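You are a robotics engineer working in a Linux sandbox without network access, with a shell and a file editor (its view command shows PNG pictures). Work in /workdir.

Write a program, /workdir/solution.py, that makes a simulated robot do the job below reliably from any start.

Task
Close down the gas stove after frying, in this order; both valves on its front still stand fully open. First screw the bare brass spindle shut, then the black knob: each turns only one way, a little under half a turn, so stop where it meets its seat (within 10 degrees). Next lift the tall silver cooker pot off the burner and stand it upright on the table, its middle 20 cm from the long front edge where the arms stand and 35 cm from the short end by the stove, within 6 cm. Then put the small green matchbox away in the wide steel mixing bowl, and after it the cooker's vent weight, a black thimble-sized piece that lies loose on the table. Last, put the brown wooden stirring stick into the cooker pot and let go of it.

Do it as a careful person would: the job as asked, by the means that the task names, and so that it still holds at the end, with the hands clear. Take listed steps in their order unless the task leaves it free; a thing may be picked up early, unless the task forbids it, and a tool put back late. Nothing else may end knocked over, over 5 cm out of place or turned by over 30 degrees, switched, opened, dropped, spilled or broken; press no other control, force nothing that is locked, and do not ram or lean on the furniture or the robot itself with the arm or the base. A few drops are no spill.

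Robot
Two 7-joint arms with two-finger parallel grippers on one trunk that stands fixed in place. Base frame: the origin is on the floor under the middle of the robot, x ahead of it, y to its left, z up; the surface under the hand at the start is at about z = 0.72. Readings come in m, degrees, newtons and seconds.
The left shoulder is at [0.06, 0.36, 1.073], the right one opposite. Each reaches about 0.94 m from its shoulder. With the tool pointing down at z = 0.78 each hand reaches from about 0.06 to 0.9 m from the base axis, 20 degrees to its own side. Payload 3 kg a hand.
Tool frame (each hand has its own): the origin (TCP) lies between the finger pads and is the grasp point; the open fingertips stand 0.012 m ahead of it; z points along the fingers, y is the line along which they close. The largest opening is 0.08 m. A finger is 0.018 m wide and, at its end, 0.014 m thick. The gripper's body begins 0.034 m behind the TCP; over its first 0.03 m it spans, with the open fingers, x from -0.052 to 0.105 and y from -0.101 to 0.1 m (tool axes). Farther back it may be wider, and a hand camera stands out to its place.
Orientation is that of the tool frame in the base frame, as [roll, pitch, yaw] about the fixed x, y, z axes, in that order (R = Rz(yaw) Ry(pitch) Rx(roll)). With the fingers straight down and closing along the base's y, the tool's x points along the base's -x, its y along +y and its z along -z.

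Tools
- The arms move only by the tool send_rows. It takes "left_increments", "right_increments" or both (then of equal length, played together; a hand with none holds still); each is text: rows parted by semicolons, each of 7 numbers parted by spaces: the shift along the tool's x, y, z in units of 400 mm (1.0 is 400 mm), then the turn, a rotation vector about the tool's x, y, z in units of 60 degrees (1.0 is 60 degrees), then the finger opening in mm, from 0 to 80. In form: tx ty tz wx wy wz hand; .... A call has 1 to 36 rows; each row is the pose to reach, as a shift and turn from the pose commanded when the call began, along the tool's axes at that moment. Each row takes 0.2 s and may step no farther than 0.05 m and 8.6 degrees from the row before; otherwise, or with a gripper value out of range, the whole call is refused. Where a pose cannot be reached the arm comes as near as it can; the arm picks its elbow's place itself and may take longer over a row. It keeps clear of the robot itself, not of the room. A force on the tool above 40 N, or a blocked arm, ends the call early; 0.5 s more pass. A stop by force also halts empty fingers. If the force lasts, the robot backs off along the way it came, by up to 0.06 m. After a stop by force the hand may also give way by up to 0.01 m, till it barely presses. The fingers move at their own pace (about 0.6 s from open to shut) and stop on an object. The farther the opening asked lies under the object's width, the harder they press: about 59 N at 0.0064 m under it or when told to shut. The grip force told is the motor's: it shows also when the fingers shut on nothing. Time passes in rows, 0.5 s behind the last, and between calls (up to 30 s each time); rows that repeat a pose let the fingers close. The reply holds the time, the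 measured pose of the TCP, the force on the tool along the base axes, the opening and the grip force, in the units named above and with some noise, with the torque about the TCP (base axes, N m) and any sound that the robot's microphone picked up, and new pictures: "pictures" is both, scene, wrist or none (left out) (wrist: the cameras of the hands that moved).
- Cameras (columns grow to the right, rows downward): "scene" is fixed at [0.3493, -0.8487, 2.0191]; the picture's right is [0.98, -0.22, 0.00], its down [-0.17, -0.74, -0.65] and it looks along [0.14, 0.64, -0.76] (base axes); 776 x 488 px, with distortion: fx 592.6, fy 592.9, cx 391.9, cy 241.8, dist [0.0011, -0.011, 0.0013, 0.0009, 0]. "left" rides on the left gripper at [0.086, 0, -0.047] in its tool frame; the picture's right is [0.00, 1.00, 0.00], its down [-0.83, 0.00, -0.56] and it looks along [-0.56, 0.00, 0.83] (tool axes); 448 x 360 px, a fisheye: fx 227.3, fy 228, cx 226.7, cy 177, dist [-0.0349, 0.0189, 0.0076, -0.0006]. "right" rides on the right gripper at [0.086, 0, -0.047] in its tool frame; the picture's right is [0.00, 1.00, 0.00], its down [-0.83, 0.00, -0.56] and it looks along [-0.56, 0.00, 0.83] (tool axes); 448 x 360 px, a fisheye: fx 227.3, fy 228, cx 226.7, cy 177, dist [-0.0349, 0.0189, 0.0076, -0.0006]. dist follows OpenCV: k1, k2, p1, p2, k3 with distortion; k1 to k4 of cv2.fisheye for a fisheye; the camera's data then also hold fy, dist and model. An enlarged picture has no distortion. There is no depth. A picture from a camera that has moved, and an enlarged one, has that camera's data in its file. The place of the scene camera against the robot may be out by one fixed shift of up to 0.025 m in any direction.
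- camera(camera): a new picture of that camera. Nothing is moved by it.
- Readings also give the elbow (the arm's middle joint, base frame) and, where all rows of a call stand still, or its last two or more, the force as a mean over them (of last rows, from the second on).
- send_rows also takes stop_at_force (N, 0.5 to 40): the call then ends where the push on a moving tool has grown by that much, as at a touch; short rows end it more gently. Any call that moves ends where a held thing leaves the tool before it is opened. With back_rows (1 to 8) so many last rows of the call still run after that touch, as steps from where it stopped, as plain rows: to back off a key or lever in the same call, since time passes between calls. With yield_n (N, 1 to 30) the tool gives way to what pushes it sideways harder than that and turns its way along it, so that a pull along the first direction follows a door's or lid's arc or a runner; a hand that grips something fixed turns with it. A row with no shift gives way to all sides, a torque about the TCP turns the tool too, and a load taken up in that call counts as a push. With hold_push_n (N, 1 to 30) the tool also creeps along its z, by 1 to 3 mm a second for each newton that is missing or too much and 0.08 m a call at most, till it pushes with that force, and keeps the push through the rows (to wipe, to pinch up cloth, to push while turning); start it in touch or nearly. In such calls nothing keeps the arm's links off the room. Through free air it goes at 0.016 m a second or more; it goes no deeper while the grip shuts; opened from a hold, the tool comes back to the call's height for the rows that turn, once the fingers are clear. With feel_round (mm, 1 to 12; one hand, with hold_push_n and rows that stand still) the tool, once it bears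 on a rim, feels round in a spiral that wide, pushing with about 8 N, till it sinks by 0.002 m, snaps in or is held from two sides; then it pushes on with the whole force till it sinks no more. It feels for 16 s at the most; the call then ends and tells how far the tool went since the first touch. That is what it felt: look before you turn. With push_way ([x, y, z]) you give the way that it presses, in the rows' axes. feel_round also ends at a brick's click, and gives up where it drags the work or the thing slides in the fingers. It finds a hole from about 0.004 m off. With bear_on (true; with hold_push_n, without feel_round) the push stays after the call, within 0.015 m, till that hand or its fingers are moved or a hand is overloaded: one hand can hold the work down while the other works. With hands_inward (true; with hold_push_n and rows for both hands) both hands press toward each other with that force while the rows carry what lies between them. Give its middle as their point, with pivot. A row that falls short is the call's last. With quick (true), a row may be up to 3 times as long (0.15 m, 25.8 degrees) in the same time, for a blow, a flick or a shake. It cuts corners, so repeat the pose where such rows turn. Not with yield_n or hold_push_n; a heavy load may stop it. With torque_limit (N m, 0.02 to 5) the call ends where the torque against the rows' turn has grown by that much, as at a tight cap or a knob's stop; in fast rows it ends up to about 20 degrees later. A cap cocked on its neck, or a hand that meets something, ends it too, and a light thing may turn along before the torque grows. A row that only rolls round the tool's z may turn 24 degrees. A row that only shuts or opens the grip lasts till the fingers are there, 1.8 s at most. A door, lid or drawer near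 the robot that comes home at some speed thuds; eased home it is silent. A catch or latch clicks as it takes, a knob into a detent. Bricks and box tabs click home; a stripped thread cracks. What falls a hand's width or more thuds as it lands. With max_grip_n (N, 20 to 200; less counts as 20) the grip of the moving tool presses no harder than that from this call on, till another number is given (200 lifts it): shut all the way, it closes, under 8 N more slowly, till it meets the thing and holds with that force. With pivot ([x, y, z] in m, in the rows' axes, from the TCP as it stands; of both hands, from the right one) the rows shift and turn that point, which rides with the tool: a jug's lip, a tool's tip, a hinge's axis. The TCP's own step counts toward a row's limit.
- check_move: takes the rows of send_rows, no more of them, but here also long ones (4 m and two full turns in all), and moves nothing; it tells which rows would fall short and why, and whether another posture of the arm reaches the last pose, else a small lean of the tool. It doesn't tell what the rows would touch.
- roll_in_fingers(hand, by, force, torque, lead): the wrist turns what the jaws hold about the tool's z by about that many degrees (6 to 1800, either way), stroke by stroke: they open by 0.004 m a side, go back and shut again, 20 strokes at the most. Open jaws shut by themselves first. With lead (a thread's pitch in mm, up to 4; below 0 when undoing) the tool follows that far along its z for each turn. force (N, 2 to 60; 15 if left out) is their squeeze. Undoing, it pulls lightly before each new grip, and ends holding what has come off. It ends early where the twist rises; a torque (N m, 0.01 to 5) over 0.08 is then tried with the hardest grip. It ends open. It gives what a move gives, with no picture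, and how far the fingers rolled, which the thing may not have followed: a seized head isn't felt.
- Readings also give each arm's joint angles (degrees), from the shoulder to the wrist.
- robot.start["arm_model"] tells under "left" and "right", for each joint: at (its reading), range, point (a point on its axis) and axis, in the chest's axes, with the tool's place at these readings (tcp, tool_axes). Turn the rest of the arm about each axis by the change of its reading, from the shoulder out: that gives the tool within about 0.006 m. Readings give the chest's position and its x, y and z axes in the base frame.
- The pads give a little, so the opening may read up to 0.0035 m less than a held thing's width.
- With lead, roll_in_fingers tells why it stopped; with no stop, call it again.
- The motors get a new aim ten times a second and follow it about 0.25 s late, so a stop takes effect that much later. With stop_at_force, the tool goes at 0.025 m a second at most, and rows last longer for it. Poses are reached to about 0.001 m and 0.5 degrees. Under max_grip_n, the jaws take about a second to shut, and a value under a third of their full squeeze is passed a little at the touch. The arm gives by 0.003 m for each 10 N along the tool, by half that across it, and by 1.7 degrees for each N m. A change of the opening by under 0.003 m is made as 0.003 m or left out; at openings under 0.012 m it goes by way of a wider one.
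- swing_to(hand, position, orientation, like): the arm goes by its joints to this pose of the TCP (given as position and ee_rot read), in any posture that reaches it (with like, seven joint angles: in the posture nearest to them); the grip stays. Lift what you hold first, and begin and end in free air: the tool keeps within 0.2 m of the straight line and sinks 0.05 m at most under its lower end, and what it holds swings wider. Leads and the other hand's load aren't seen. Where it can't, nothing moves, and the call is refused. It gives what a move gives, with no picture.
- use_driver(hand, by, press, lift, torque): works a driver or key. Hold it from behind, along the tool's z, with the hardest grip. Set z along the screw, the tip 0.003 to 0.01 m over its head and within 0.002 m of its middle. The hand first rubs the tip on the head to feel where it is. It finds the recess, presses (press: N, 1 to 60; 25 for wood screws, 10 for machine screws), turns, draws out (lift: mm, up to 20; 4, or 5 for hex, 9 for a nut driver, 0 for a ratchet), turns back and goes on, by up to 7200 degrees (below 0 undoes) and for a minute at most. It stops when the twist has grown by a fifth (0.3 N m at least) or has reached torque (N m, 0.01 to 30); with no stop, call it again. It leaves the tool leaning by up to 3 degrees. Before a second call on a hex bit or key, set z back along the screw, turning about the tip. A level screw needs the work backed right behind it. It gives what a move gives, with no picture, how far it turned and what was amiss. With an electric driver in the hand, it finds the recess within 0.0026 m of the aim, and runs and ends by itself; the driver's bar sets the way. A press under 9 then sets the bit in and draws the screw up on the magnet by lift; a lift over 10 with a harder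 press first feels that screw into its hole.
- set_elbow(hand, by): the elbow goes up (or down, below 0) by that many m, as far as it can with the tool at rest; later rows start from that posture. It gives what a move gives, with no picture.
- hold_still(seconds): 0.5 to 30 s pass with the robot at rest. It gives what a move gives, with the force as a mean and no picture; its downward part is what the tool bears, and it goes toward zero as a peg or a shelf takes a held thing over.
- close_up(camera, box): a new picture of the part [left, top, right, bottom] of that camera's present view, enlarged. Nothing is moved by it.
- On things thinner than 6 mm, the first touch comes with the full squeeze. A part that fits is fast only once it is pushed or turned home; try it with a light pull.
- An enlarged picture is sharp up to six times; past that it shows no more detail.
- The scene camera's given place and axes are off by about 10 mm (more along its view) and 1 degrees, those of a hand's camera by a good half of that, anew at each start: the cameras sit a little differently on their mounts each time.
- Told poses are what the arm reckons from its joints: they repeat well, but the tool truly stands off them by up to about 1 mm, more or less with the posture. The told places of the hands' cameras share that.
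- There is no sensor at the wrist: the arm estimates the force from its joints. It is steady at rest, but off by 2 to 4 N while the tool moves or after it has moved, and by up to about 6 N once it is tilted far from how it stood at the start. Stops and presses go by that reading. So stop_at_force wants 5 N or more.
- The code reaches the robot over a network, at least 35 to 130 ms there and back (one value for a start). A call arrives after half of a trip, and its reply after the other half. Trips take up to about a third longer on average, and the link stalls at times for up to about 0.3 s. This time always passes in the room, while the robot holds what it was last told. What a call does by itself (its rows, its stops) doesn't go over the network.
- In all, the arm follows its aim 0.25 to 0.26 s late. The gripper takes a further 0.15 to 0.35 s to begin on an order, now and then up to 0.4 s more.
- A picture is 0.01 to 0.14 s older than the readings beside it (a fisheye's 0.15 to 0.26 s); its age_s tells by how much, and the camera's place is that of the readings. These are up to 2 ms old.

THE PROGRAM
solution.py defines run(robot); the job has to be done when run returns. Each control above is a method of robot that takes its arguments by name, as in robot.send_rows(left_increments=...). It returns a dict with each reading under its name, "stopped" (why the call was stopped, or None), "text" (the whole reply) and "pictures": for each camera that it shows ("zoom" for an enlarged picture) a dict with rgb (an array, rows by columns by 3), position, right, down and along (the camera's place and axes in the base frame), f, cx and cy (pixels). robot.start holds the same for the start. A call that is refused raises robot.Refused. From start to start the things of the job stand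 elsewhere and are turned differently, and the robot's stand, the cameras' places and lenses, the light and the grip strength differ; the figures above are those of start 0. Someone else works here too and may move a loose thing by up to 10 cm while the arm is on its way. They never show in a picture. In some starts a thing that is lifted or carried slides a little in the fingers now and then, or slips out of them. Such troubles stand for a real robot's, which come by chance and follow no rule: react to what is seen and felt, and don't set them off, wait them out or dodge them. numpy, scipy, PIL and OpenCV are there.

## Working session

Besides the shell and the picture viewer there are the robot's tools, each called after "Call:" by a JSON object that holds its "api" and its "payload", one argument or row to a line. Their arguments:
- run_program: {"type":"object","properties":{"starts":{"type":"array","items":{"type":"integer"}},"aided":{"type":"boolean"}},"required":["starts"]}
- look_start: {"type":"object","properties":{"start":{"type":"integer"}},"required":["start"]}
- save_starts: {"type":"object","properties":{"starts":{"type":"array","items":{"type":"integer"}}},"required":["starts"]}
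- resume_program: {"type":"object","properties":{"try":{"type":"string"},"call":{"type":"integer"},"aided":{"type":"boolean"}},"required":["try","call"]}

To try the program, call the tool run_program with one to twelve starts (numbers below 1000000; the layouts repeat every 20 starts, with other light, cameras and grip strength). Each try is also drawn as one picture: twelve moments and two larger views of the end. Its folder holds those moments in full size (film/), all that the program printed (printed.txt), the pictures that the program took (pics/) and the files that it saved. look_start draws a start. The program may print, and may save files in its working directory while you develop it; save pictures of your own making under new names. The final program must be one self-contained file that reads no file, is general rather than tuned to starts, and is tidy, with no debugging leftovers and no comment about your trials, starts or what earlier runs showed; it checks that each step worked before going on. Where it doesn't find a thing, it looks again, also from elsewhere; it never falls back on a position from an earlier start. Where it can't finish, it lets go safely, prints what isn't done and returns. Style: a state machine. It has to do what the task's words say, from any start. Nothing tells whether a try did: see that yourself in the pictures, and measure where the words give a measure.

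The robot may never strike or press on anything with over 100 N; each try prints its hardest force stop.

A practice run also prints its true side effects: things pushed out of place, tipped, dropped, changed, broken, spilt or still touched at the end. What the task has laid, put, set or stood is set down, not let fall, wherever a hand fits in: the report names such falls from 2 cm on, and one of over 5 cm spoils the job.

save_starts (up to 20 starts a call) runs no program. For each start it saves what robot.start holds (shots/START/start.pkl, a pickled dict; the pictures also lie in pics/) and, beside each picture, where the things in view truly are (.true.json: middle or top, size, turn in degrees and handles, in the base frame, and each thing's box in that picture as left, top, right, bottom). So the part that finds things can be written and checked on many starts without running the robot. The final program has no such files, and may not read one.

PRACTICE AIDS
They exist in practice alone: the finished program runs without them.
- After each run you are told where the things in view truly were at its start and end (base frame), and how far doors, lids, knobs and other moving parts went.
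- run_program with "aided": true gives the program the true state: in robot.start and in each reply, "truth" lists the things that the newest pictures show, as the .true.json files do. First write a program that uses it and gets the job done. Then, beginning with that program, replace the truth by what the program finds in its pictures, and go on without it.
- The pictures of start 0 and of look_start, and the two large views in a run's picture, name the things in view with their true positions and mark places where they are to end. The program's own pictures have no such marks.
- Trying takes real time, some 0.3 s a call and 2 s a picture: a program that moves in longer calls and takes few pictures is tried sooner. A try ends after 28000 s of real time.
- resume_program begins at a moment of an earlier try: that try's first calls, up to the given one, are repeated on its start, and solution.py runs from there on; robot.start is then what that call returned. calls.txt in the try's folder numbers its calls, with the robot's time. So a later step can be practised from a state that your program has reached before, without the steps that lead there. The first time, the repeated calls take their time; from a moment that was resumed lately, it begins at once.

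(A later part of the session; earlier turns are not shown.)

```bash
cd /workdir && cat build.sh && wc -l src/*.py && cat src/a_geometry.py src/b1_calib.py src/b2_valves.py
```

```text
#!/bin/sh
# build.sh [final]: concatenates src/ into solution.py; "final" drops the lines marked "# dev"
cd /workdir
if [ "$1" = final ]; then cat src/*.py | grep -v '# dev$' > solution.py; else cat src/*.py > solution.py; fi
python3 -m py_compile solution.py
  140 src/a_geometry.py
   72 src/b1_calib.py
   64 src/b2_valves.py
  158 src/b3_things.py
  124 src/b4_room.py
  201 src/c_arm.py
  162 src/d_plan.py
  500 src/e_job.py
 1421 total
"""Close down a gas stove: shut both valves, take the pot off and tidy up.

Everything is found in the pictures of the two hand cameras. The job runs as a
state machine (see Job), and each state checks its result before it hands on.
Lengths are in metres and angles in degrees, in the robot's base frame.
"""
import math
from collections import Counter, namedtuple

import cv2
import numpy as np
from scipy.ndimage import gaussian_filter1d, map_coordinates, maximum_filter
from scipy.optimize import least_squares
from scipy.spatial.transform import Rotation

X, Y, Z = np.eye(3)
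DOWN = np.diag([-1.0, 1.0, -1.0])       # fingers down, camera on the robot's side
CAMERA_AT = np.array([0.086, 0.0, -0.047])
CAMERA_AXES = np.array([[0.0, -0.8264, -0.5631], [1.0, 0.0, 0.0], [0.0, -0.5631, 0.8264]])
TIP_AHEAD, PALM_BEHIND, WIDEST = 0.012, 0.034, 0.08

TABLE_Z = 0.72
CLUTTER_TOP, STOVE_TOP = TABLE_Z + 0.14, TABLE_Z + 0.18
POT_FROM_FRONT, POT_FROM_END = 0.20, 0.35
VALVE_TRAVEL = 160.0
RELEASE = 0.009                          # how much wider the fingers open to let go
np.set_printoptions(precision=4, suppress=True, linewidth=200, legacy='1.25')  # dev
def log(*a): print(*[round(float(x), 4) if isinstance(x, float) else x for x in a], file=open('log.txt', 'a'))  # dev


# ---------------------------------------------------------------- geometry

def unit(vector):
    return np.asarray(vector, float) / np.linalg.norm(vector)


def turn(axis, degrees):
    return Rotation.from_rotvec(unit(axis) * math.radians(degrees)).as_matrix()


def wrap(degrees, period=360.0):
    return (degrees + period / 2) % period - period / 2


def heading(vector):
    return math.degrees(math.atan2(vector[1], vector[0]))


def level(degrees):
    """The horizontal unit vector with this heading."""
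    return turn(Z, degrees) @ X


def at_height(point, z):
    return np.array([point[0], point[1], z])


def apart(first, second):
    """Distance seen from above."""
    return math.hypot(first[0] - second[0], first[1] - second[1])


def radius_from(centre, points):
    return np.hypot(points[..., 0] - centre[0], points[..., 1] - centre[1])


def downward(yaw, pitch=0.0):
    """A tool that points down; a positive pitch raises its camera side."""
    return turn(Z, yaw) @ turn(Y, pitch) @ DOWN


def angle_between(first, second):
    return math.degrees(Rotation.from_matrix(first.T @ second).magnitude())


class View:
    """A picture with its camera model, corrected by the mount's error."""

    def __init__(self, picture, mount=np.zeros(6)):
        self.rgb = np.asarray(picture["rgb"])
        self.gray = cv2.cvtColor(self.rgb, cv2.COLOR_RGB2GRAY).astype(np.float32)
        self.focal = np.array([picture["f"], picture.get("fy", picture["f"])], float)
        self.centre = np.array([picture["cx"], picture["cy"]], float)
        self.lens = np.array(picture["dist"]) if picture.get("model") == "fisheye" else None
        axes = np.stack([picture["right"], picture["down"], picture["along"]], 1)
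        self.place(np.array(picture["position"], float), axes, mount)

    def place(self, position, axes, mount):
        axes = Rotation.from_matrix(axes).as_matrix()
        self.position = position + axes @ mount[:3]
        self.axes = axes @ Rotation.from_rotvec(mount[3:]).as_matrix()

    def _lens_gain(self, angle):
        return np.polyval([*self.lens[::-1], 1.0], angle * angle)

    def project(self, points):
        local = (np.asarray(points) - self.position) @ self.axes
        across, depth = local[..., :2], local[..., 2]
        if self.lens is None:
            gain = 1.0 / np.maximum(depth, 1e-6)
        else:
            radius = np.maximum(np.linalg.norm(across, axis=-1), 1e-9)
            angle = np.arctan2(radius, depth)
            gain = angle * self._lens_gain(angle) / radius
        return across * gain[..., None] * self.focal + self.centre

    def ray(self, pixel):
        across = (np.asarray(pixel, float) - self.centre) / self.focal
        if self.lens is None:
            return self.axes @ unit([*across, 1.0])
        bent = angle = max(np.linalg.norm(across), 1e-9)
        for _ in range(8):
            angle = bent / self._lens_gain(angle)
        return self.axes @ np.array([*(across * math.sin(angle) / bent), math.cos(angle)])

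    def shows(self, points):
        """Which points lie inside the picture, and not where the fingers may hide them."""
        pixels = self.project(points)
        local = (np.asarray(points) - self.position) @ self.axes
        size = np.array(self.gray.shape[::-1])
        inside = np.all((pixels > 1) & (pixels < size - 2), axis=-1)
        ahead = local[..., 2] > 0.5 * np.linalg.norm(local, axis=-1)
        return inside & ahead & (local[..., 1] < 0.3 * local[..., 2])

    def sample(self, points):
        """The colours at a grid of points."""
        pixels = np.clip(self.project(points), -1e4, 1e4).astype(np.float32)
        return cv2.remap(self.rgb, pixels[..., 0], pixels[..., 1], cv2.INTER_LINEAR)

    def brightness(self, pixels):
        return map_coordinates(self.gray, [pixels[..., 1], pixels[..., 0]], order=1, mode="nearest")


def triangulate(origins, directions):
    """The point nearest to several rays, and by how much the worst ray misses it."""
    across = [np.eye(3) - np.outer(way, way) for way in map(unit, directions)]
    point = np.linalg.solve(sum(across), sum(m @ o for m, o in zip(across, origins)))
    return point, max(np.linalg.norm(m @ (point - o)) for m, o in zip(across, origins))


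# ---------------------------------------------------------------- edges

def edge_pixels(view, points, aside, reach, signed=True):
    """Where the picture has its strongest edge near each point of a model.

    The search runs up to reach pixels along the way from points to aside; a
    signed search wants it to get brighter that way. Returns the pixels, the
    ways searched and the strengths.
    """
    pixels = view.project(points)
    ways = view.project(aside) - pixels
    along = np.gradient(pixels, axis=0)
    along /= np.linalg.norm(along, axis=1, keepdims=True)
    ways -= along * np.sum(ways * along, axis=1, keepdims=True)
    ways /= np.linalg.norm(ways, axis=1, keepdims=True)
    steps = np.arange(-reach, reach + 0.1, 0.25)
    lines = pixels[:, None] + ways[:, None] * steps[:, None]
    profile = sum(view.brightness(lines + along[:, None] * shift) for shift in (-1.5, 0, 1.5)) / 3
    slope = gaussian_filter1d(profile, 4.0, axis=1, order=1, mode="nearest") * 4
    slope = slope if signed else np.abs(slope)
    return pixels + ways * steps[slope.argmax(axis=1), None], ways, slope.max(axis=1)


# The two borders between a finger's black pad and its white shank, in the tool
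# frame, with y counted from the pad's face.
PAD_BORDERS = np.array([[[0.0081, 0.0107, -0.0050], [0.0079, 0.0107, 0.0080]],
                        [[0.0070, 0.0076, -0.0058], [-0.0070, 0.0080, -0.0055]]])
TOWARD_WHITE = np.array([[0.0, 0.0015, 0.0], [0.0, 0.0012, -0.0010]])
MOUNT_SPREAD = np.array([0.005] * 3 + [0.008] * 3)


def pad_borders(finger):
    """Points along the borders of one wide open finger, and with each the step onto the white."""
    for (start, end), step in zip(PAD_BORDERS, TOWARD_WHITE):
        mirror = np.array([1, finger, 1])
        yield (np.linspace(start, end, 16) + Y * WIDEST / 2) * mirror, step * mirror


def fit_mount(views):
    """How a hand camera really sits, or None.

    views holds an enlarged picture of each wide open finger, by its side.
    """
    borders = [(view, points, step) for finger, view in views.items() for points, step in pad_borders(finger)]

    def mounted(mount):
        for view in views.values():
            view.place(CAMERA_AT, CAMERA_AXES, mount)

    def misses(mount, found):
        mounted(mount)
        return np.concatenate([np.sum((view.project(points) - pixels) * ways, axis=1)
                               for (view, points, _), (pixels, ways, _) in zip(borders, found)])

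    mounted(np.zeros(6))
    span = np.arange(-0.018, 0.0181, 0.001)
    shifts = np.stack(np.meshgrid(span, span, span), -1).reshape(-1, 3)
    contrast = np.zeros(len(shifts))
    for view, points, step in borders:
        seen = points[::5] - shifts[:, None] @ CAMERA_AXES.T
        white, black = (view.brightness(view.project(seen + side * step)) + 10 for side in (1, -1))
        contrast += np.clip(np.log(white / black), -0.5, 0.8).mean(axis=1)
    near = cv2.blur(contrast.reshape((len(span),) * 3), (3, 3)).ravel()
    mount = np.concatenate([shifts[(contrast + near).argmax()], np.zeros(3)])
    for reach in (24, 8, 4):
        mounted(mount)
        found = [edge_pixels(view, points, points + step, reach) for view, points, step in borders]
        mount = least_squares(lambda m: np.concatenate([misses(m, found), 0.5 * m / MOUNT_SPREAD]),
                              mount, loss="soft_l1", f_scale=0.5, x_scale=0.001).x
    return mount if np.mean(np.abs(misses(mount, found)) < 1.5) > 0.8 else None


# ---------------------------------------------------------------- the valves

PANEL_OUT = turn(Y, 32) @ -X             # the stove's front leans back; the valves stand square to it
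PANEL_UP = np.cross(Y, PANEL_OUT)
VALVE_HEIGHT = 0.068                     # of their feet over the table
SPINDLE_LENGTH, SPINDLE_RADIUS, SLOT_WIDTH = 0.022, 0.0035, 0.0018
FIN_TOP, FIN_REACH, FIN_HALF_WIDTH = 0.028, 0.018, 0.005
POINTER_RADIUS, POINTER_LENGTH, POINTER_WIDTH = 0.011, 0.011, 0.0023

Mark = namedtuple("Mark", "point angle")


def dial(angle):
    """A direction on the panel: 0 is up, and a valve shuts toward smaller angles."""
    return turn(PANEL_OUT, angle) @ PANEL_UP


def facing_panel(side, up, roll):
    """A tool that points at the panel, camera below, leaning aside and up and rolled."""
    across = turn(PANEL_OUT, roll) @ Y
    lean = Rotation.from_rotvec(side * PANEL_UP + up * Y, degrees=True).as_matrix()
    return lean @ np.stack([np.cross(across, -PANEL_OUT), across, -PANEL_OUT], 1)


def find_mark(view, near, reach, tint, inside, size):
    """The place and the angle (to a half turn) of a pattern that lies parallel to the panel.

    tint maps colours to what stands out in the pattern; inside(along, across)
    gives the depth of a point in the pattern, and size is half its extent.
    """
    grain = 0.00015
    span, own = (np.arange(-round(half / grain), round(half / grain) + 1) * grain for half in (reach + size, size))
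    patch = tint(view.sample(near + span[:, None, None] * PANEL_UP + span[:, None] * Y).astype(np.float32))
    up, aside = np.meshgrid(own, own, indexing="ij")

    def match(angle):
        cos, sin = math.cos(math.radians(angle)), math.sin(math.radians(angle))
        depth = inside(up * cos + aside * sin, aside * cos - up * sin)
        pattern = np.clip(depth / (2 * grain) + 0.5, 0, 1).astype(np.float32)
        scores = cv2.matchTemplate(patch, pattern, cv2.TM_CCOEFF_NORMED, mask=(depth > -0.002).astype(np.uint8))
        scores = np.where(np.abs(scores) <= 1, scores, 0)
        return scores.max(), angle, np.unravel_index(scores.argmax(), scores.shape)

    _, angle, _ = max(match(angle) for angle in range(0, 180, 10))
    score, angle, (row, column) = max(match(angle + change) for change in range(-6, 7))
    if score < 0.7:
        return None
    return Mark(near + (span[row] + own[-1]) * PANEL_UP + (span[column] + own[-1]) * Y, angle)


def find_slot(view, near, reach):
    """The slotted end of the brass spindle."""
    return find_mark(view, near, reach, lambda rgb: rgb[..., 1] - rgb[..., 2],
                     lambda along, across: np.minimum(SPINDLE_RADIUS - np.hypot(along, across),
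                                                      np.abs(across) - SLOT_WIDTH / 2), 0.0056)


def find_pointer(view, near, reach):
    """The white line on the knob's fin."""
    return find_mark(view, near, reach, lambda rgb: rgb.mean(axis=-1),
                     lambda along, across: np.minimum(POINTER_LENGTH / 2 - np.abs(along),
                                                      POINTER_WIDTH / 2 - np.abs(across)), 0.008)
```

```bash
cd /workdir && cat src/b3_things.py src/b4_room.py
```

```text
# ---------------------------------------------------------------- things seen from above

POT_HEIGHT, POT_MOUTH, POT_RADIUS, BURNER_HEIGHT = 0.135, 0.096, 0.11, 0.125
BOWL_HEIGHT, BOWL_RIM, BOWL_RADIUS, BOWL_FLOOR = 0.062, 0.071, 0.074, TABLE_Z + 0.004
BOX_SIZE = (0.05, 0.036, 0.015)
WEIGHT_SIZE = (0.019, 0.019, 0.018)
STICK_SIZE = (0.2, 0.024, 0.009)

Thing = namedtuple("Thing", "centre heading")     # the middle of its top, and the way its length runs


class Plan:
    """A view laid out on a level grid around a point: rows along x, columns along y."""

    def __init__(self, view, middle, reach, grain):
        along_x, along_y = (np.arange(-half, half, grain) for half in np.broadcast_to(reach, 2))
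        self.points = middle + along_x[:, None, None] * X + along_y[:, None] * Y
        self.grain = grain
        self.seen = view.shows(self.points)
        rgb = view.sample(self.points).astype(np.float32) + 4
        usual = np.median(rgb[self.seen], axis=0) if self.seen.any() else np.ones(3, np.float32)
        self.rgb = np.where(self.seen[..., None], rgb / usual, np.float32(1))
        self.light = np.log(self.rgb.mean(axis=-1))

    def smooth(self, image, width):
        return cv2.GaussianBlur(np.float32(image), (0, 0), width / self.grain)

    def peaks(self, score, least, spacing):
        """The points of the local maxima over least with their scores, best first."""
        tops = (score == maximum_filter(score, round(spacing / self.grain))) & (score > least) & self.seen
        return sorted(zip(self.points[tops], score[tops]), key=lambda peak: -peak[1])

    def around(self, image, radius, count=12):
        """The values on a circle round every point."""
        steps = [np.round(level(angle)[:2] * radius / self.grain).astype(int) for angle in np.arange(count) * 360 / count]
        return np.stack([np.roll(image, step, (0, 1)) for step in steps])

    def patches(self, mask, gap):
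        """The points of each connected part of a mask, across gaps up to this wide."""
        mask = mask & self.seen
        joined = cv2.dilate(mask.astype(np.uint8), np.ones((round(gap / self.grain) + 1,) * 2, np.uint8))
        count, labels = cv2.connectedComponents(joined)
        sizes = np.bincount(labels[mask], minlength=count)
        return [self.points[mask & (labels == label)] for label in np.argsort(-sizes)[:12] if sizes[label] > 8]


def first_edge(places, steps, least, window):
    """The first place with a step in brightness that is over least and the largest in its window."""
    edges = (steps == maximum_filter(steps, window)) & (steps > least)
    return places[edges][0] if edges.any() else None


def find_table_corner(views):
    """The corner where the table's front edge meets its short end, or None; the last view is near that end."""
    steps = []
    for view in views:
        plan = Plan(view, np.array([0.25, 0.7 * view.position[1], TABLE_Z]), (0.19, 0.28), 0.002)
        light = plan.smooth(plan.light, 0.002)
        steps.append(np.abs(np.median(light[6:] - light[:-6], axis=1)))
    front = first_edge(plan.points[3:-3, 0, 0][::-1], np.mean(steps, axis=0)[::-1], 0.1, 25)
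    if front is None:
        return None
    plan = Plan(views[-1], np.array([front + 0.2, 0.45, TABLE_Z]), (0.19, 0.22), 0.002)
    light = plan.smooth(plan.light, 0.002)
    steps = np.percentile(np.abs(light[:, 6:] - light[:, :-6]), 35, axis=0)
    end = first_edge(plan.points[0, 3:-3, 1], steps, max(0.08, 0.3 * steps.max()), 5)
    return None if end is None else np.array([front, end, TABLE_Z])


def find_valves(views):
    """Pairs of dark discs side by side on the stove's front, best first, the left one first."""
    middle = np.array([0.7, 0.1, TABLE_Z + VALVE_HEIGHT + 0.004])
    plans = [Plan(view, middle, (0.2, 0.45), 0.002) for view in views]
    darkness = sum(np.percentile(plan.around(plan.smooth(plan.light, 0.003), 0.038), 15, axis=0)
                   - plan.smooth(plan.light, 0.009) for plan in plans) / len(plans)
    discs = plans[0].peaks(darkness, 0.12, 0.05)[:8]
    pairs = [(min(one, other), left, right) for left, one in discs for right, other in discs
             if abs(left[0] - right[0]) < 0.02 and 0.3 < left[1] - right[1] < 0.43]
    return [(left, right) for _, left, right in sorted(pairs, key=lambda pair: -pair[0])]


def find_rim(view, near, reach, radius):
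    """The level circles of this radius at the height of near, best first."""
    grain = max(0.001, np.max(reach) / 200)
    plan = Plan(view, near, np.add(reach, radius + 0.01), grain)
    slope_x, slope_y = np.gradient(plan.smooth(plan.light, grain), grain)
    slope = (slope_x + 1j * slope_y) * cv2.erode(plan.seen.astype(np.uint8), np.ones((7, 7), np.uint8))
    edges = slope ** 2 / (np.abs(slope) ** 2 + 20.0 ** 2)
    span = np.arange(-round(radius / grain) - 5, round(radius / grain) + 6) * grain
    spoke = span[:, None] + 1j * span
    ring = np.exp(-0.5 * ((np.abs(spoke) - radius) / 0.0015) ** 2)
    kernel = ring / ring.sum() * np.exp(2j * np.angle(spoke))
    score = sum(cv2.filter2D(part(edges), -1, part(kernel), borderType=cv2.BORDER_CONSTANT)
                for part in (np.real, np.imag))
    find_rim.score = [round(float(s), 2) for p, s in plan.peaks(score, 0.1, 0.04)[:3]]  # dev
    return [Thing(point, 0.0) for point, _ in plan.peaks(score, 0.3, 0.02)]


def find_pot(view, near, reach):
    return find_rim(view, near, reach, POT_MOUTH)


def find_bowl(view, near, reach):
    return find_rim(view, at_height(near, TABLE_Z + BOWL_HEIGHT), reach, BOWL_RIM)


def outline(points):
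    """The smallest rectangle round some points: as a Thing, and its length and width."""
    middle, (first, second), angle = cv2.minAreaRect(points[:, :2].astype(np.float32))
    return Thing(at_height(middle, points[0, 2]), angle + 90 * (second > first)), max(first, second), min(first, second)


def find_matchbox(view, near, reach):
    """Whatever looks like the matchbox's green label."""
    plan = Plan(view, at_height(near, TABLE_Z + BOX_SIZE[2]), np.add(reach, 0.03), max(0.0005, np.max(reach) / 300))
    red, green, blue = cv2.split(plan.smooth(plan.rgb, plan.grain))
    boxes = map(outline, plan.patches((green > 1.2 * red) & (green > 1.02 * blue) & (green < 1.6 * blue), 0.004))
    return [box for box, length, width in boxes if 0.032 < length < 0.056 and 0.02 < width < 0.042]


def brown_bars(view, middle, reach):
    """Narrow brown things at the height of middle, with their lengths; their headings run to the wider end."""
    plan = Plan(view, middle, reach, max(0.001, np.max(reach) / 400))
    red, green, blue = cv2.split(plan.smooth(plan.rgb, plan.grain))
    for points in plan.patches((red > 1.3 * green) & (green > 1.1 * blue), 0.004):
        mean = points.mean(axis=0)
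        way = np.linalg.svd(points - mean, full_matrices=False)[2][0]
        along, across = (points - mean) @ way, (points - mean) @ np.cross(Z, way)
        halfway = (along.max() + along.min()) / 2
        if across.std() < 0.009:
            yield Thing(mean + way * halfway, heading(way if halfway < 0 else -way)), np.ptp(along)


def find_stick(view, near, reach):
    """Whatever has the stick's colour and length."""
    bars = brown_bars(view, at_height(near, TABLE_Z + 0.006), np.add(reach, 0.11))
    return [bar for bar, length in bars if abs(length - STICK_SIZE[0]) < 0.02]


def dark_spots(view, near, reach):
    """Points where something of the weight's size is darker than the table round it, best first."""
    plan = Plan(view, at_height(near, TABLE_Z + 0.01), np.add(reach, 0.03), max(0.001, np.max(reach) / 300))
    low, high = np.percentile(plan.around(plan.smooth(plan.light, 0.002), 0.021), (20, 60), axis=0)
    score = np.minimum(low, 0.2) - plan.smooth(plan.light, 0.005) - (high - low) - np.maximum(high - 0.3, 0)
    return plan.peaks(score, 0.08, 0.03)


def find_weight(view, near, reach):
    """Whatever looks like the standing vent weight in an enlarged picture: a dark ring round a black bore."""
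    plan = Plan(view, at_height(near, TABLE_Z + WEIGHT_SIZE[2]), np.add(reach, 0.025), 0.0004)
    light, close = plan.smooth(plan.light, 0.0006), radius_from(near, plan.points) < reach
    bore, ring, body, table = (np.percentile(plan.around(light, radius), share, axis=0)
                               for radius, share in ((0.0025, 70), (0.0058, 20), (0.0075, 60), (0.018, 50)))
    score = plan.smooth(np.where((body < table) & close, ring - bore, 0), 0.0006)
    find_weight.score = [round(float(s), 2) for p, s in plan.peaks(score, 0.2, 0.02)[:3]]  # dev
    return [Thing(point, 0.0) for point, _ in plan.peaks(score, 0.45, 0.02)]


# ---------------------------------------------------------------- room for the hand

def block(xs, ys, zs, spacing=0.007):
    """Points on the faces of a box."""
    spans = [np.linspace(low, high, math.ceil(abs(high - low) / spacing) + 1) for low, high in (xs, ys, zs)]
    points = np.stack(np.meshgrid(*spans, indexing="ij"), -1)
    inner = np.zeros(points.shape[:3], bool)
    inner[1:-1, 1:-1, 1:-1] = True
    return points[~inner]


HAND_BODY = np.vstack([block((-0.018, 0.018), (-0.102, 0.102), (-0.034, -0.034)),
                       block((-0.022, 0.022), (-0.102, 0.102), (-0.042, -0.042)),
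                       block((-0.031, 0.031), (-0.102, 0.102), (-0.060, -0.100), 0.016),
                       block((-0.052, -0.030), (-0.014, 0.014), (-0.043, -0.078), 0.012),
                       block((0.073, 0.107), (-0.013, 0.013), (-0.040, -0.073), 0.012),
                       block((-0.040, 0.040), (-0.040, 0.040), (-0.110, -0.170), 0.03)])
FINGER = np.vstack([block((-0.009, 0.009), (0.0, 0.015), (0.012, -0.006)),
                    block((-0.010, 0.010), (0.010, 0.026), (-0.018, -0.030), 0.01)])


def hand_points(opening):
    """Points on the gripper, in the tool frame."""
    finger = FINGER + Y * opening / 2
    return np.vstack([HAND_BODY, finger, finger * [1, -1, 1]])


Vessel = namedtuple("Vessel", "floor mouth radius")      # its radii: inside below, inside above, outside
VESSELS = {"pot": Vessel(0.088, 0.095, POT_RADIUS), "bowl": Vessel(0.047, 0.070, BOWL_RADIUS)}
SIZES = {"matchbox": BOX_SIZE, "weight": WEIGHT_SIZE, "stick": STICK_SIZE}


def side_gap(name, thing, points):
    """How far points are from a thing, seen from above."""
    if name in VESSELS:
        return radius_from(thing.centre, points) - VESSELS[name].radius
    local = np.abs((points - thing.centre) @ turn(Z, thing.heading))[..., :2] - np.divide(SIZES[name][:2], 2)
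    return np.linalg.norm(np.maximum(local, 0), axis=-1) + np.minimum(local.max(axis=-1), 0)


def thing_points(name, thing):
    """Points on a small thing that lies on the table."""
    length, width, height = SIZES[name]
    return thing.centre + block((-length / 2, length / 2), (-width / 2, width / 2), (-height, 0), 0.012) \
        @ turn(Z, thing.heading).T


def lift_over_wall(name, thing, points, margin):
    """How much higher points must be to stay off the wall of a vessel."""
    floor, mouth, outside = VESSELS[name]
    radius, rim = radius_from(thing.centre, points), thing.centre[2]
    wall = np.interp(radius + margin, [floor, mouth], [TABLE_Z, rim + margin])
    return (wall - points[:, 2])[radius < outside + margin].max(initial=0.0)


class Kitchen:
    """What is known of the table, the stove and the things."""

    def __init__(self):
        self.corner = None
        self.stove_front = None
        self.valves = {}
        self.things = {}
        self.box_in_bowl = None
        self.sights = []
        self.vacated = []

    def on_table(self, points, margin):
        return ((points[..., 0] > self.corner[0] + margin) & (points[..., 1] < self.corner[1] - margin)
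                & (points[..., 0] < self.stove_front - margin))

    def may_lie(self, name, point):
        """Whether a thing can lie at a point: on the table, and not where another one is."""
        return self.on_table(point, -0.012) and all(
            side_gap(other, thing, point) > 0 for other, thing in self.things.items() if other != name)

    def stove_gap(self, points):
        """The distances from the stove: its leaning panel, the two valves and the cooktop over the knob."""
        spindle, knob = self.valves["spindle"], self.valves["knob"]
        ahead, above = self.stove_front - points[:, 0], points[:, 2] - STOVE_TOP
        panel = np.max([ahead, above, (points - spindle) @ PANEL_OUT], axis=0)
        cooktop = np.max([ahead, above, points[:, 1] - (spindle[1] + knob[1]) / 2], axis=0)
        valves = [np.linalg.norm(points - foot - PANEL_OUT * 0.008, axis=1) - radius
                  for foot, radius in ((spindle, 0.016), (knob, 0.028))]
        return np.min([panel, cooktop, *valves], axis=0)

    def gap(self, points, without=(), things=None):
        """The least distance of points from the stove and the things of the job."""
        gaps = [self.stove_gap(points).min()]
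        for name, thing in (things or self.things).items():
            if name not in without:
                gaps.append(np.maximum(side_gap(name, thing, points), points[:, 2] - thing.centre[2]).min())
        return min(gaps)

    def map_clutter(self, views):
        """Note where each view shows the bare table: nothing stands on the way there."""
        self.sights, self.vacated = [], list(self.things.items())
        for view in views:
            plan = Plan(view, np.array([0.5, -0.1, TABLE_Z]), (0.4, 0.75), 0.004)
            tint = np.ptp(np.log(plan.smooth(plan.rgb, 0.003)), axis=-1)
            rough = np.hypot(*np.gradient(plan.light))
            odd = ((tint > 0.3) | (rough > 0.13) | (plan.light > 0.55) | (plan.light < -1.15)) & self.on_table(plan.points, 0.02)
            odd = cv2.morphologyEx(odd.astype(np.uint8), cv2.MORPH_CLOSE, np.ones((5, 5), np.uint8))
            odd = cv2.morphologyEx(odd, cv2.MORPH_OPEN, np.ones((3, 3), np.uint8))
            hidden = plan.points[..., 0] > self.stove_front - 0.005
            self.sights.append((view.position, plan, plan.seen & (odd == 0) & ~hidden))

    def clutter(self, points):
        """How many points may be inside one of the other things that stand on the table.

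        Outlines make things seem higher than they are, so high points are tested higher still.
        """
        points = points[points[:, 2] < CLUTTER_TOP]
        points = points + Z * np.clip(points[:, 2:] - TABLE_Z - 0.01, 0, 0.04)
        for name, thing in self.vacated:
            points = points[side_gap(name, thing, points) > (0.025 if name in VESSELS else 0.008)]
        for eye, plan, bare in self.sights:
            behind = eye + (points - eye) * ((eye[2] - TABLE_Z) / (eye[2] - points[:, 2:]))
            cells = np.round((behind - plan.points[0, 0])[:, :2] / plan.grain).astype(int)
            rows, columns = np.clip(cells, 0, np.subtract(bare.shape, 1)).T
            points = points[~bare[rows, columns]]
        return len(points)
```

```bash
cd /workdir && cat src/c_arm.py src/d_plan.py
```

```text
# ---------------------------------------------------------------- the arms

class Setback(Exception):
    """A step did not work out; the state machine tries it afresh."""


Load = namedtuple("Load", "name points width")           # what a hand holds, in the tool frame


class Arm:
    """One arm with its gripper and its camera."""

    def __init__(self, robot, side):
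        self.robot, self.side = robot, side
        self.sign = 1 if side == "left" else -1
        self.shoulder = np.array([0.06, 0.36 * self.sign, 1.073])
        self.readings = {}
        self.take(robot.start)
        self.aim = self.pose
        self.jaws = min(80.0, self.opening * 1000)
        self.mount = np.zeros(6)
        self.load = None

    def take(self, reply):
        prefix = self.side + "_"
        self.readings.update({key[len(prefix):]: value for key, value in reply.items() if key.startswith(prefix)})

    @property
    def pose(self):
        axes = Rotation.from_euler("xyz", self.readings["ee_rot"], degrees=True).as_matrix()
        return np.array(self.readings["position"], float), axes

    @property
    def opening(self):
        return self.readings["opening"]

    @property
    def force(self):
        return np.array(self.readings["force"], float)

    def easy_yaw(self, position):
        """The yaw that leaves the last joint in the middle of its range."""
        return heading(position - self.shoulder) - 45 * self.sign

    def strain(self, position, axes):
        """How hard a pose is for this arm: near 0 where it is easy."""
        flange = position - axes[:, 2] * 0.207 - self.shoulder
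        stretch = np.linalg.norm(flange - 0.088 * unit(flange - axes[:, 2] * (flange @ axes[:, 2])))
        twist = abs(self._yaw_and_lean(position, axes)[0] - self.easy_yaw(position))
        return 15 * max(0.0, 0.3 - stretch) + 15 * max(0.0, stretch - 0.63) + (twist / 140) ** 4

    @property
    def holds(self):
        """The name of what the fingers still hold, or None."""
        if self.load and self.opening < self.load.width / 2:
            self.load = None
        return self.load and self.load.name

    def _yaw_and_lean(self, position, axes):
        way = np.cross(-Z, axes[:, 2])
        size = np.linalg.norm(way)
        lean = way * math.atan2(size, -axes[2, 2]) / max(size, 1e-9)
        upright = Rotation.from_rotvec(-lean).as_matrix() @ axes
        easy = self.easy_yaw(position)
        return easy + wrap(heading(-upright[:, 0]) - easy), lean

    def _line(self, start, end, step):
        """Poses from start to end that turn the way the wrist allows and keep away from the shoulder."""
        (yaw0, lean0), (yaw1, lean1) = self._yaw_and_lean(*start), self._yaw_and_lean(*end)
        if abs(wrap(yaw1 - yaw0)) < 20:
            yaw1 = yaw0 + wrap(yaw1 - yaw0)
        parts = np.linspace(0, 1, 201)
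        points = np.linspace(start[0], end[0], len(parts))
        radii = radius_from(self.shoulder, points)
        least = np.interp(parts, [0, 1], np.minimum(radii[[0, -1]], 0.38))
        points[:, :2] += (points - self.shoulder)[:, :2] * np.maximum(least / radii - 1, 0)[:, None]
        swing = math.hypot(yaw1 - yaw0, math.degrees(np.linalg.norm(lean1 - lean0)))
        effort = np.cumsum([0, *np.maximum(np.linalg.norm(np.diff(points, axis=0), axis=1) / step, swing / 5.5 / 200 + 1e-9)])
        stops = np.interp(np.linspace(0, effort[-1], math.ceil(effort[-1]) + 1)[1:], effort, parts)
        return [(np.array([np.interp(part, parts, column) for column in points.T]),
                 Rotation.from_rotvec(lean0 + (lean1 - lean0) * part).as_matrix() @ downward(yaw0 + (yaw1 - yaw0) * part))
                for part in stops]

    def _rows(self, poses):
        origin, frame = self.aim
        rows = [[*(frame.T @ (position - origin) / 0.4),
                 *(Rotation.from_matrix(frame.T @ axes).as_rotvec(degrees=True) / 60), self.jaws]
                for position, axes in poses]
        return {self.side + "_increments": ";".join(" ".join(f"{value:.6f}" for value in row) for row in rows)}

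    def reaches(self, way):
        """Whether the arm could go through these poses from where it is."""
        poses = []
        for start, end in zip([self.aim, *way], way):
            poses += self._line(start, end, 0.03)[::-5][::-1]
        try:
            text = self.robot.check_move(**self._rows(poses))["text"]
            if 'fall short' in text: log('    cm', self.side, way[-1][0], len(poses), text[:230].replace(chr(10), ' '))  # dev
            return "fall short" not in text
        except self.robot.Refused:
            return False

    def follow(self, way, step=0.035, jaws=None, rest=0, **options):
        """Go through the poses of way; returns why the arm was stopped, or None."""
        if jaws is not None:
            self.jaws = float(np.clip(jaws, 0, 80))
        poses, last = [], self.aim
        for pose in way:
            poses += self._line(last, pose, step)
            last = pose
        poses += [last] * rest
        for first in range(0, len(poses), 36):
            part = poses[first:first + 36]
            reply = self.robot.send_rows(**self._rows(part), **options)
            self.take(reply)
            if reply['stopped']: log('stop', self.side, reply['stopped'], self.pose[0], self.force, self.opening)  # dev
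            self.aim = self.pose if reply["stopped"] else part[-1]
            if reply["stopped"]:
                return reply["stopped"]
        return None

    def is_at(self, position, axes, within):
        here, frame = self.pose
        return np.linalg.norm(here - position) < within and angle_between(frame, axes) < within * 600

    def move(self, position, axes=None, within=0.003, **options):
        """Go straight to a pose through free air, and make sure that the tool is there."""
        goal = (np.array(position, float), self.aim[1] if axes is None else axes)
        for _ in range(3):
            stopped = self.follow([goal], **options)
            if stopped:
                raise Setback(f"the {self.side} arm was stopped ({stopped})")
            if self.is_at(*goal, within):
                return
            log('short', self.side, goal[0], np.round((self.pose[0]-goal[0])*1000,1), round(angle_between(self.pose[1],goal[1]),1), self.readings['joint angles'])  # dev
            self.aim = self.pose
        raise Setback(f"the {self.side} arm does not reach {np.round(goal[0], 2)}")

    def way_to(self, position, axes, via=()):
        """Poses that lead to a pose at a height that clears all in front of the stove."""
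        here, frame = self.aim
        points = np.vstack([hand_points(WIDEST), *([self.load.points] if self.load else [])])
        height = STOVE_TOP + 0.012 - min((points @ frame[2]).min(), (points @ axes[2]).min())
        way = [(at_height(here, height), frame)] if here[2] < height else []
        way += [(at_height(point, height), frame) for point in via]
        if position[2] < height:
            way.append((at_height(position, height), axes))
        return way + [(position, axes)]

    def travel(self, position, axes, via=(), **options):
        way = self.way_to(position, axes, via)
        stopped = self.follow(way[:-1], **options)
        if stopped:
            raise Setback(f"the {self.side} arm was stopped ({stopped})")
        self.move(position, axes, **options)

    def feel_to(self, position, force=7, **options):
        """Go slowly to a position, stopping at a touch; returns by how much the tool stayed short."""
        self.follow([(position, self.aim[1])], step=0.005, stop_at_force=force, **options)
        return np.linalg.norm(self.pose[0] - position)

    def touch_down(self):
        """Lower the fingertips from just above the table until they rest on it lightly."""
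        position, axes = self.aim
        before = self.force[2]
        for depth in np.arange(1, 7) * 0.001:
            self.follow([(position - Z * depth, axes)], rest=1)
            if self.force[2] > before + 3 and self.pose[0][2] > self.aim[0][2] + 0.0005:
                break
        log('touch', depth, before, self.force[2], self.pose[0][2])  # dev
        self.follow([(at_height(position, self.pose[0][2] + 0.0002), axes)])

    def open(self, width):
        self.load = None
        self.follow([self.aim], jaws=width * 1000, rest=4)

    def shut(self, force=200):
        self.follow([self.aim], jaws=0, rest=7, max_grip_n=force)

    def look_from(self, place, axes):
        """A picture with the camera at this place, or as near to it as the arm gets."""
        stopped = self.follow(self.way_to(place - axes @ CAMERA_AT, axes), rest=1)
        if stopped:
            raise Setback(f"the {self.side} arm was stopped ({stopped})")
        if not self.is_at(*self.aim, 0.003):
            self.aim = self.pose
        return self.look()

    def look(self):
        return View(self.robot.camera(camera=self.side)["pictures"][self.side], self.mount)

    def enlarge(self, view, points, least=75):
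        """An enlarged picture of the part of view that holds these points, least pixels wide or more."""
        pixels = view.project(np.reshape(points, (-1, 3)))
        size = np.array(view.gray.shape[::-1])
        side = int(np.clip(np.ptp(pixels, axis=0).max(), least, size.min()))
        corner = np.clip((pixels.min(0) + pixels.max(0) - side) / 2, 0, size - side).astype(int)
        box = [int(value) for value in (*corner, *(corner + side))]
        return View(self.robot.close_up(camera=self.side, box=box)["pictures"]["zoom"], self.mount)


# ---------------------------------------------------------------- planning

Grasp = namedtuple("Grasp", "arm position axes width opening")
PITCHES = (0, 15, -15, 30, -30)
LIFTS = (0.0, 0.03, 0.06, 0.1)


def crowding(gap):
    """The cost of passing something so closely."""
    return 100.0 if gap < 0.002 else 2 * max(0.0, 1 - gap / 0.03) ** 2


def lookout(point, axes, height):
    """The pose of a tool turned like this whose camera sees a point clear of the fingers, from this much higher."""
    eye = axes @ unit([-0.32, 0, 1])
    return point - eye * height / -eye[2] - axes @ CAMERA_AT, axes


def holds_on(name, thing, anywhere):
    """Where and how the fingers can close on a thing: (cost, point, yaw, width)."""
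    if name == "weight":
        return [(0.0, thing.centre, yaw, WEIGHT_SIZE[1]) for yaw in range(0, 360, 15)]
    if name == "matchbox":
        return [(quarter % 2 * 1.5, thing.centre, thing.heading + 90 * quarter, BOX_SIZE[1 - quarter % 2])
                for quarter in range(4)]
    places = np.linspace(-0.07, 0.07, 5) if anywhere else (-0.07, 0.07)
    return [(3 * abs(along) if anywhere else 0.2 * (along > 0) + 0.5 * ((along > 0) != (flip > 0)),
             thing.centre + level(thing.heading) * along, thing.heading + flip, 0.02 + along * 0.05)
            for along in places for flip in (0, 180)]


def grasps(kitchen, arms, name, thing, anywhere=False, things=None):
    """The ways to take a thing off the table with their costs, best first."""
    found = []
    for cost, point, yaw, width in holds_on(name, thing, anywhere):
        opening = width + (0.012 if name == "matchbox" else 0.018)
        for pitch in PITCHES:
            axes = downward(yaw, pitch)
            hand = hand_points(opening) @ axes.T
            position = at_height(point, TABLE_Z + 0.002 - (FINGER @ axes[2]).min())
            swept = np.vstack([position + hand + Z * lift for lift in LIFTS])
            gap = min(kitchen.gap(swept, (name,), things), position[2] + (HAND_BODY @ axes[2]).min() - TABLE_Z)
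            room = crowding(gap) + math.sqrt(kitchen.clutter(position + hand)) / 6
            slant = abs(pitch) / (15 if name == "stick" else 40)
            found += [(cost + room + slant + arm.strain(position, axes), Grasp(arm, position, axes, width, opening))
                      for arm in arms]
    return sorted((entry for entry in found if entry[0] < 20), key=lambda entry: entry[0])


def first_reached(arm_of, entries, way_of, most=40):
    """The first of some ranked entries whose way the arm can go."""
    return next((entry for _, entry in entries[:most] if arm_of(entry).reaches(way_of(entry))), None)


def places_in_bowl(kitchen, arm):
    """Poses that bring the held thing as low into the bowl as the hand allows, best first.

    The matchbox lies toward one side, which leaves room for the weight beside it.
    """
    bowl, load, found = kitchen.things["bowl"], arm.load, []
    hand = hand_points(load.width + RELEASE)
    ring = bowl.centre + np.array([level(angle) for angle in range(0, 360, 10)]) * 0.029
    for yaw in range(0, 360, 15):
        for pitch in PITCHES:
            axes = downward(yaw, pitch)
            held = load.points @ axes.T
            middle = held.mean(axis=0)
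            if load.name == "matchbox":
                length = np.append(np.linalg.svd((held - middle)[:, :2], full_matrices=False)[2][0], 0)
                spots = [bowl.centre + length * side for side in (-0.011, 0.011)]
            elif kitchen.box_in_bowl is None:
                spots = [bowl.centre]
            else:
                spots = [ring[side_gap("matchbox", kitchen.box_in_bowl, ring).argmax()]]
            for spot in spots:
                position = at_height(spot - middle, BOWL_FLOOR - held[:, 2].min())
                position = position + Z * lift_over_wall("bowl", bowl, position + hand @ axes.T, 0.004)
                fall = position[2] + middle[2] - SIZES[load.name][2] / 2 - BOWL_FLOOR
                tilt = np.ptp(held[:, 2]) - SIZES[load.name][2]
                gap = kitchen.gap(position + hand @ axes.T, ("bowl", load.name))
                if fall < 0.035 and gap > 0.004:
                    room = crowding(gap) + math.sqrt(kitchen.clutter(position + hand @ axes.T)) / 3
                    found.append((100 * fall + 40 * tilt + room + arm.strain(position, axes), (position, axes)))
    return sorted(found, key=lambda entry: entry[0])


def places_in_pot(kitchen, arm):
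    """Poses that stand the held stick on the pot's floor, as flat as the hand allows, best first."""
    pot, load, found = kitchen.things["pot"], arm.load, []
    hand = hand_points(load.width + RELEASE)
    side = 1 if load.points[:, 0].mean() < 0 else -1
    for yaw in range(0, 360, 15):
        for pitch in range(-10, 80, 2):
            axes = downward(yaw, side * pitch)
            held = load.points @ axes.T
            way = level(yaw) * side
            slope = np.ptp(held[:, 2])
            foot = pot.centre + way * (0.08 - (held @ way).max()) - np.cross(Z, way) * (held @ np.cross(Z, way)).mean()
            position = at_height(foot, TABLE_Z + 0.005 - held[:, 2].min())
            if held[held[:, 2].argmin()] @ way > 0 and slope < 0.16 \
                    and lift_over_wall("pot", pot, position + np.vstack([hand @ axes.T, held]), 0.005) == 0:
                found.append((10 * slope + arm.strain(position, axes), (position, axes)))
                break
    return sorted(found, key=lambda entry: entry[0])


def free_places(kitchen, arm, things, reachers):
    """Poses that lay the held thing where it has room and the reachers can take it again, best first."""
    load, found = arm.load, []
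    hand = hand_points(load.width + RELEASE)
    here, frame = arm.aim
    for x in kitchen.corner[0] + np.arange(0.05, 0.31, 0.04):
        for y in kitchen.corner[1] - np.arange(0.05, 1.0, 0.04):
            for swing in range(-180, 180, 30):
                axes = turn(Z, swing - heading(frame[:, 1]) + 90) @ frame
                held = load.points @ axes.T
                position = np.array([x, y, TABLE_Z]) - at_height(held.mean(axis=0), held[:, 2].min())
                strain = arm.strain(position, axes)
                if strain > 1 or not kitchen.on_table(position + held, 0.03).all():
                    continue
                room = min(kitchen.gap(position + held, (load.name,), things), 0.2)
                if room > 0.03:
                    far = sum(max(0.0, abs(apart((x, y), other.shoulder) - 0.47) - 0.12) for other in reachers)
                    found.append((strain + 10 * (far - room) + 0.5 * apart(position, here), (position, axes)))
    return [(cost, (position, axes)) for cost, (position, axes) in sorted(found, key=lambda entry: entry[0])[:150]
            if kitchen.gap(position + hand @ axes.T, (load.name,)) > 0.015
            and kitchen.clutter(position + np.vstack([hand, load.points]) @ axes.T + Z * 0.003) < 5]


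def pot_spot(kitchen, without):
    """Where the pot is to stand: near its goal, and clear of the things around."""
    goal = at_height(kitchen.corner + [POT_FROM_FRONT, -POT_FROM_END, 0], TABLE_Z + POT_HEIGHT)
    others = [(name, thing) for name, thing in kitchen.things.items() if name not in ("pot", *without)]

    def room(spot):
        return min((side_gap(name, thing, spot) - POT_RADIUS for name, thing in others), default=1.0)

    spots = [goal + level(angle) * radius for radius in (0, 0.01, 0.02, 0.03, 0.04) for angle in range(0, 360, 20)]
    best = min(spots, key=lambda spot: 0.6 * apart(spot, goal) - min(room(spot), 0.025))
    return best, room(best)


# The knob sits too deep under the cooktop for a grip, so a corner of the shut
# fingers pushes its fin round: one corner for the first stroke, another for the rest.
PUSH_CORNERS = (np.array([-0.008, -0.014, 0.012]), np.array([0.008, -0.014, 0.012]))
PUSH_LEANS = np.array([[80, -23, 11, 38], [120, -27, 17, 39], [150, -29, 17, 41]], float)
LAST_LEAN = (-16, 1, 44)
SHUT_FINGERS = block((-0.008, 0.008), (-0.014, 0.014), (-0.006, 0.012), 0.001)


def push_pose(pivot, stroke, angle, lead=0.0):
    """The pose whose fingertip touches the fin at this angle, and presses into it by lead."""
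    radius, depth = 0.013, 0.021
    lean = [np.interp(angle, PUSH_LEANS[:, 0], column) for column in PUSH_LEANS.T[1:]] if stroke == 0 else LAST_LEAN
    axes, corner = facing_panel(*lean), PUSH_CORNERS[stroke]
    along, behind = dial(angle), dial(angle + 90)
    finger = (SHUT_FINGERS - corner) @ axes.T
    beside_fin = (finger @ PANEL_OUT + depth < FIN_TOP - 0.001) & (finger @ along + radius < FIN_REACH - 0.001)
    aside = FIN_HALF_WIDTH - (finger[beside_fin] @ behind).min() - lead
    return pivot + PANEL_OUT * depth + along * radius + behind * aside - axes @ corner, axes
```

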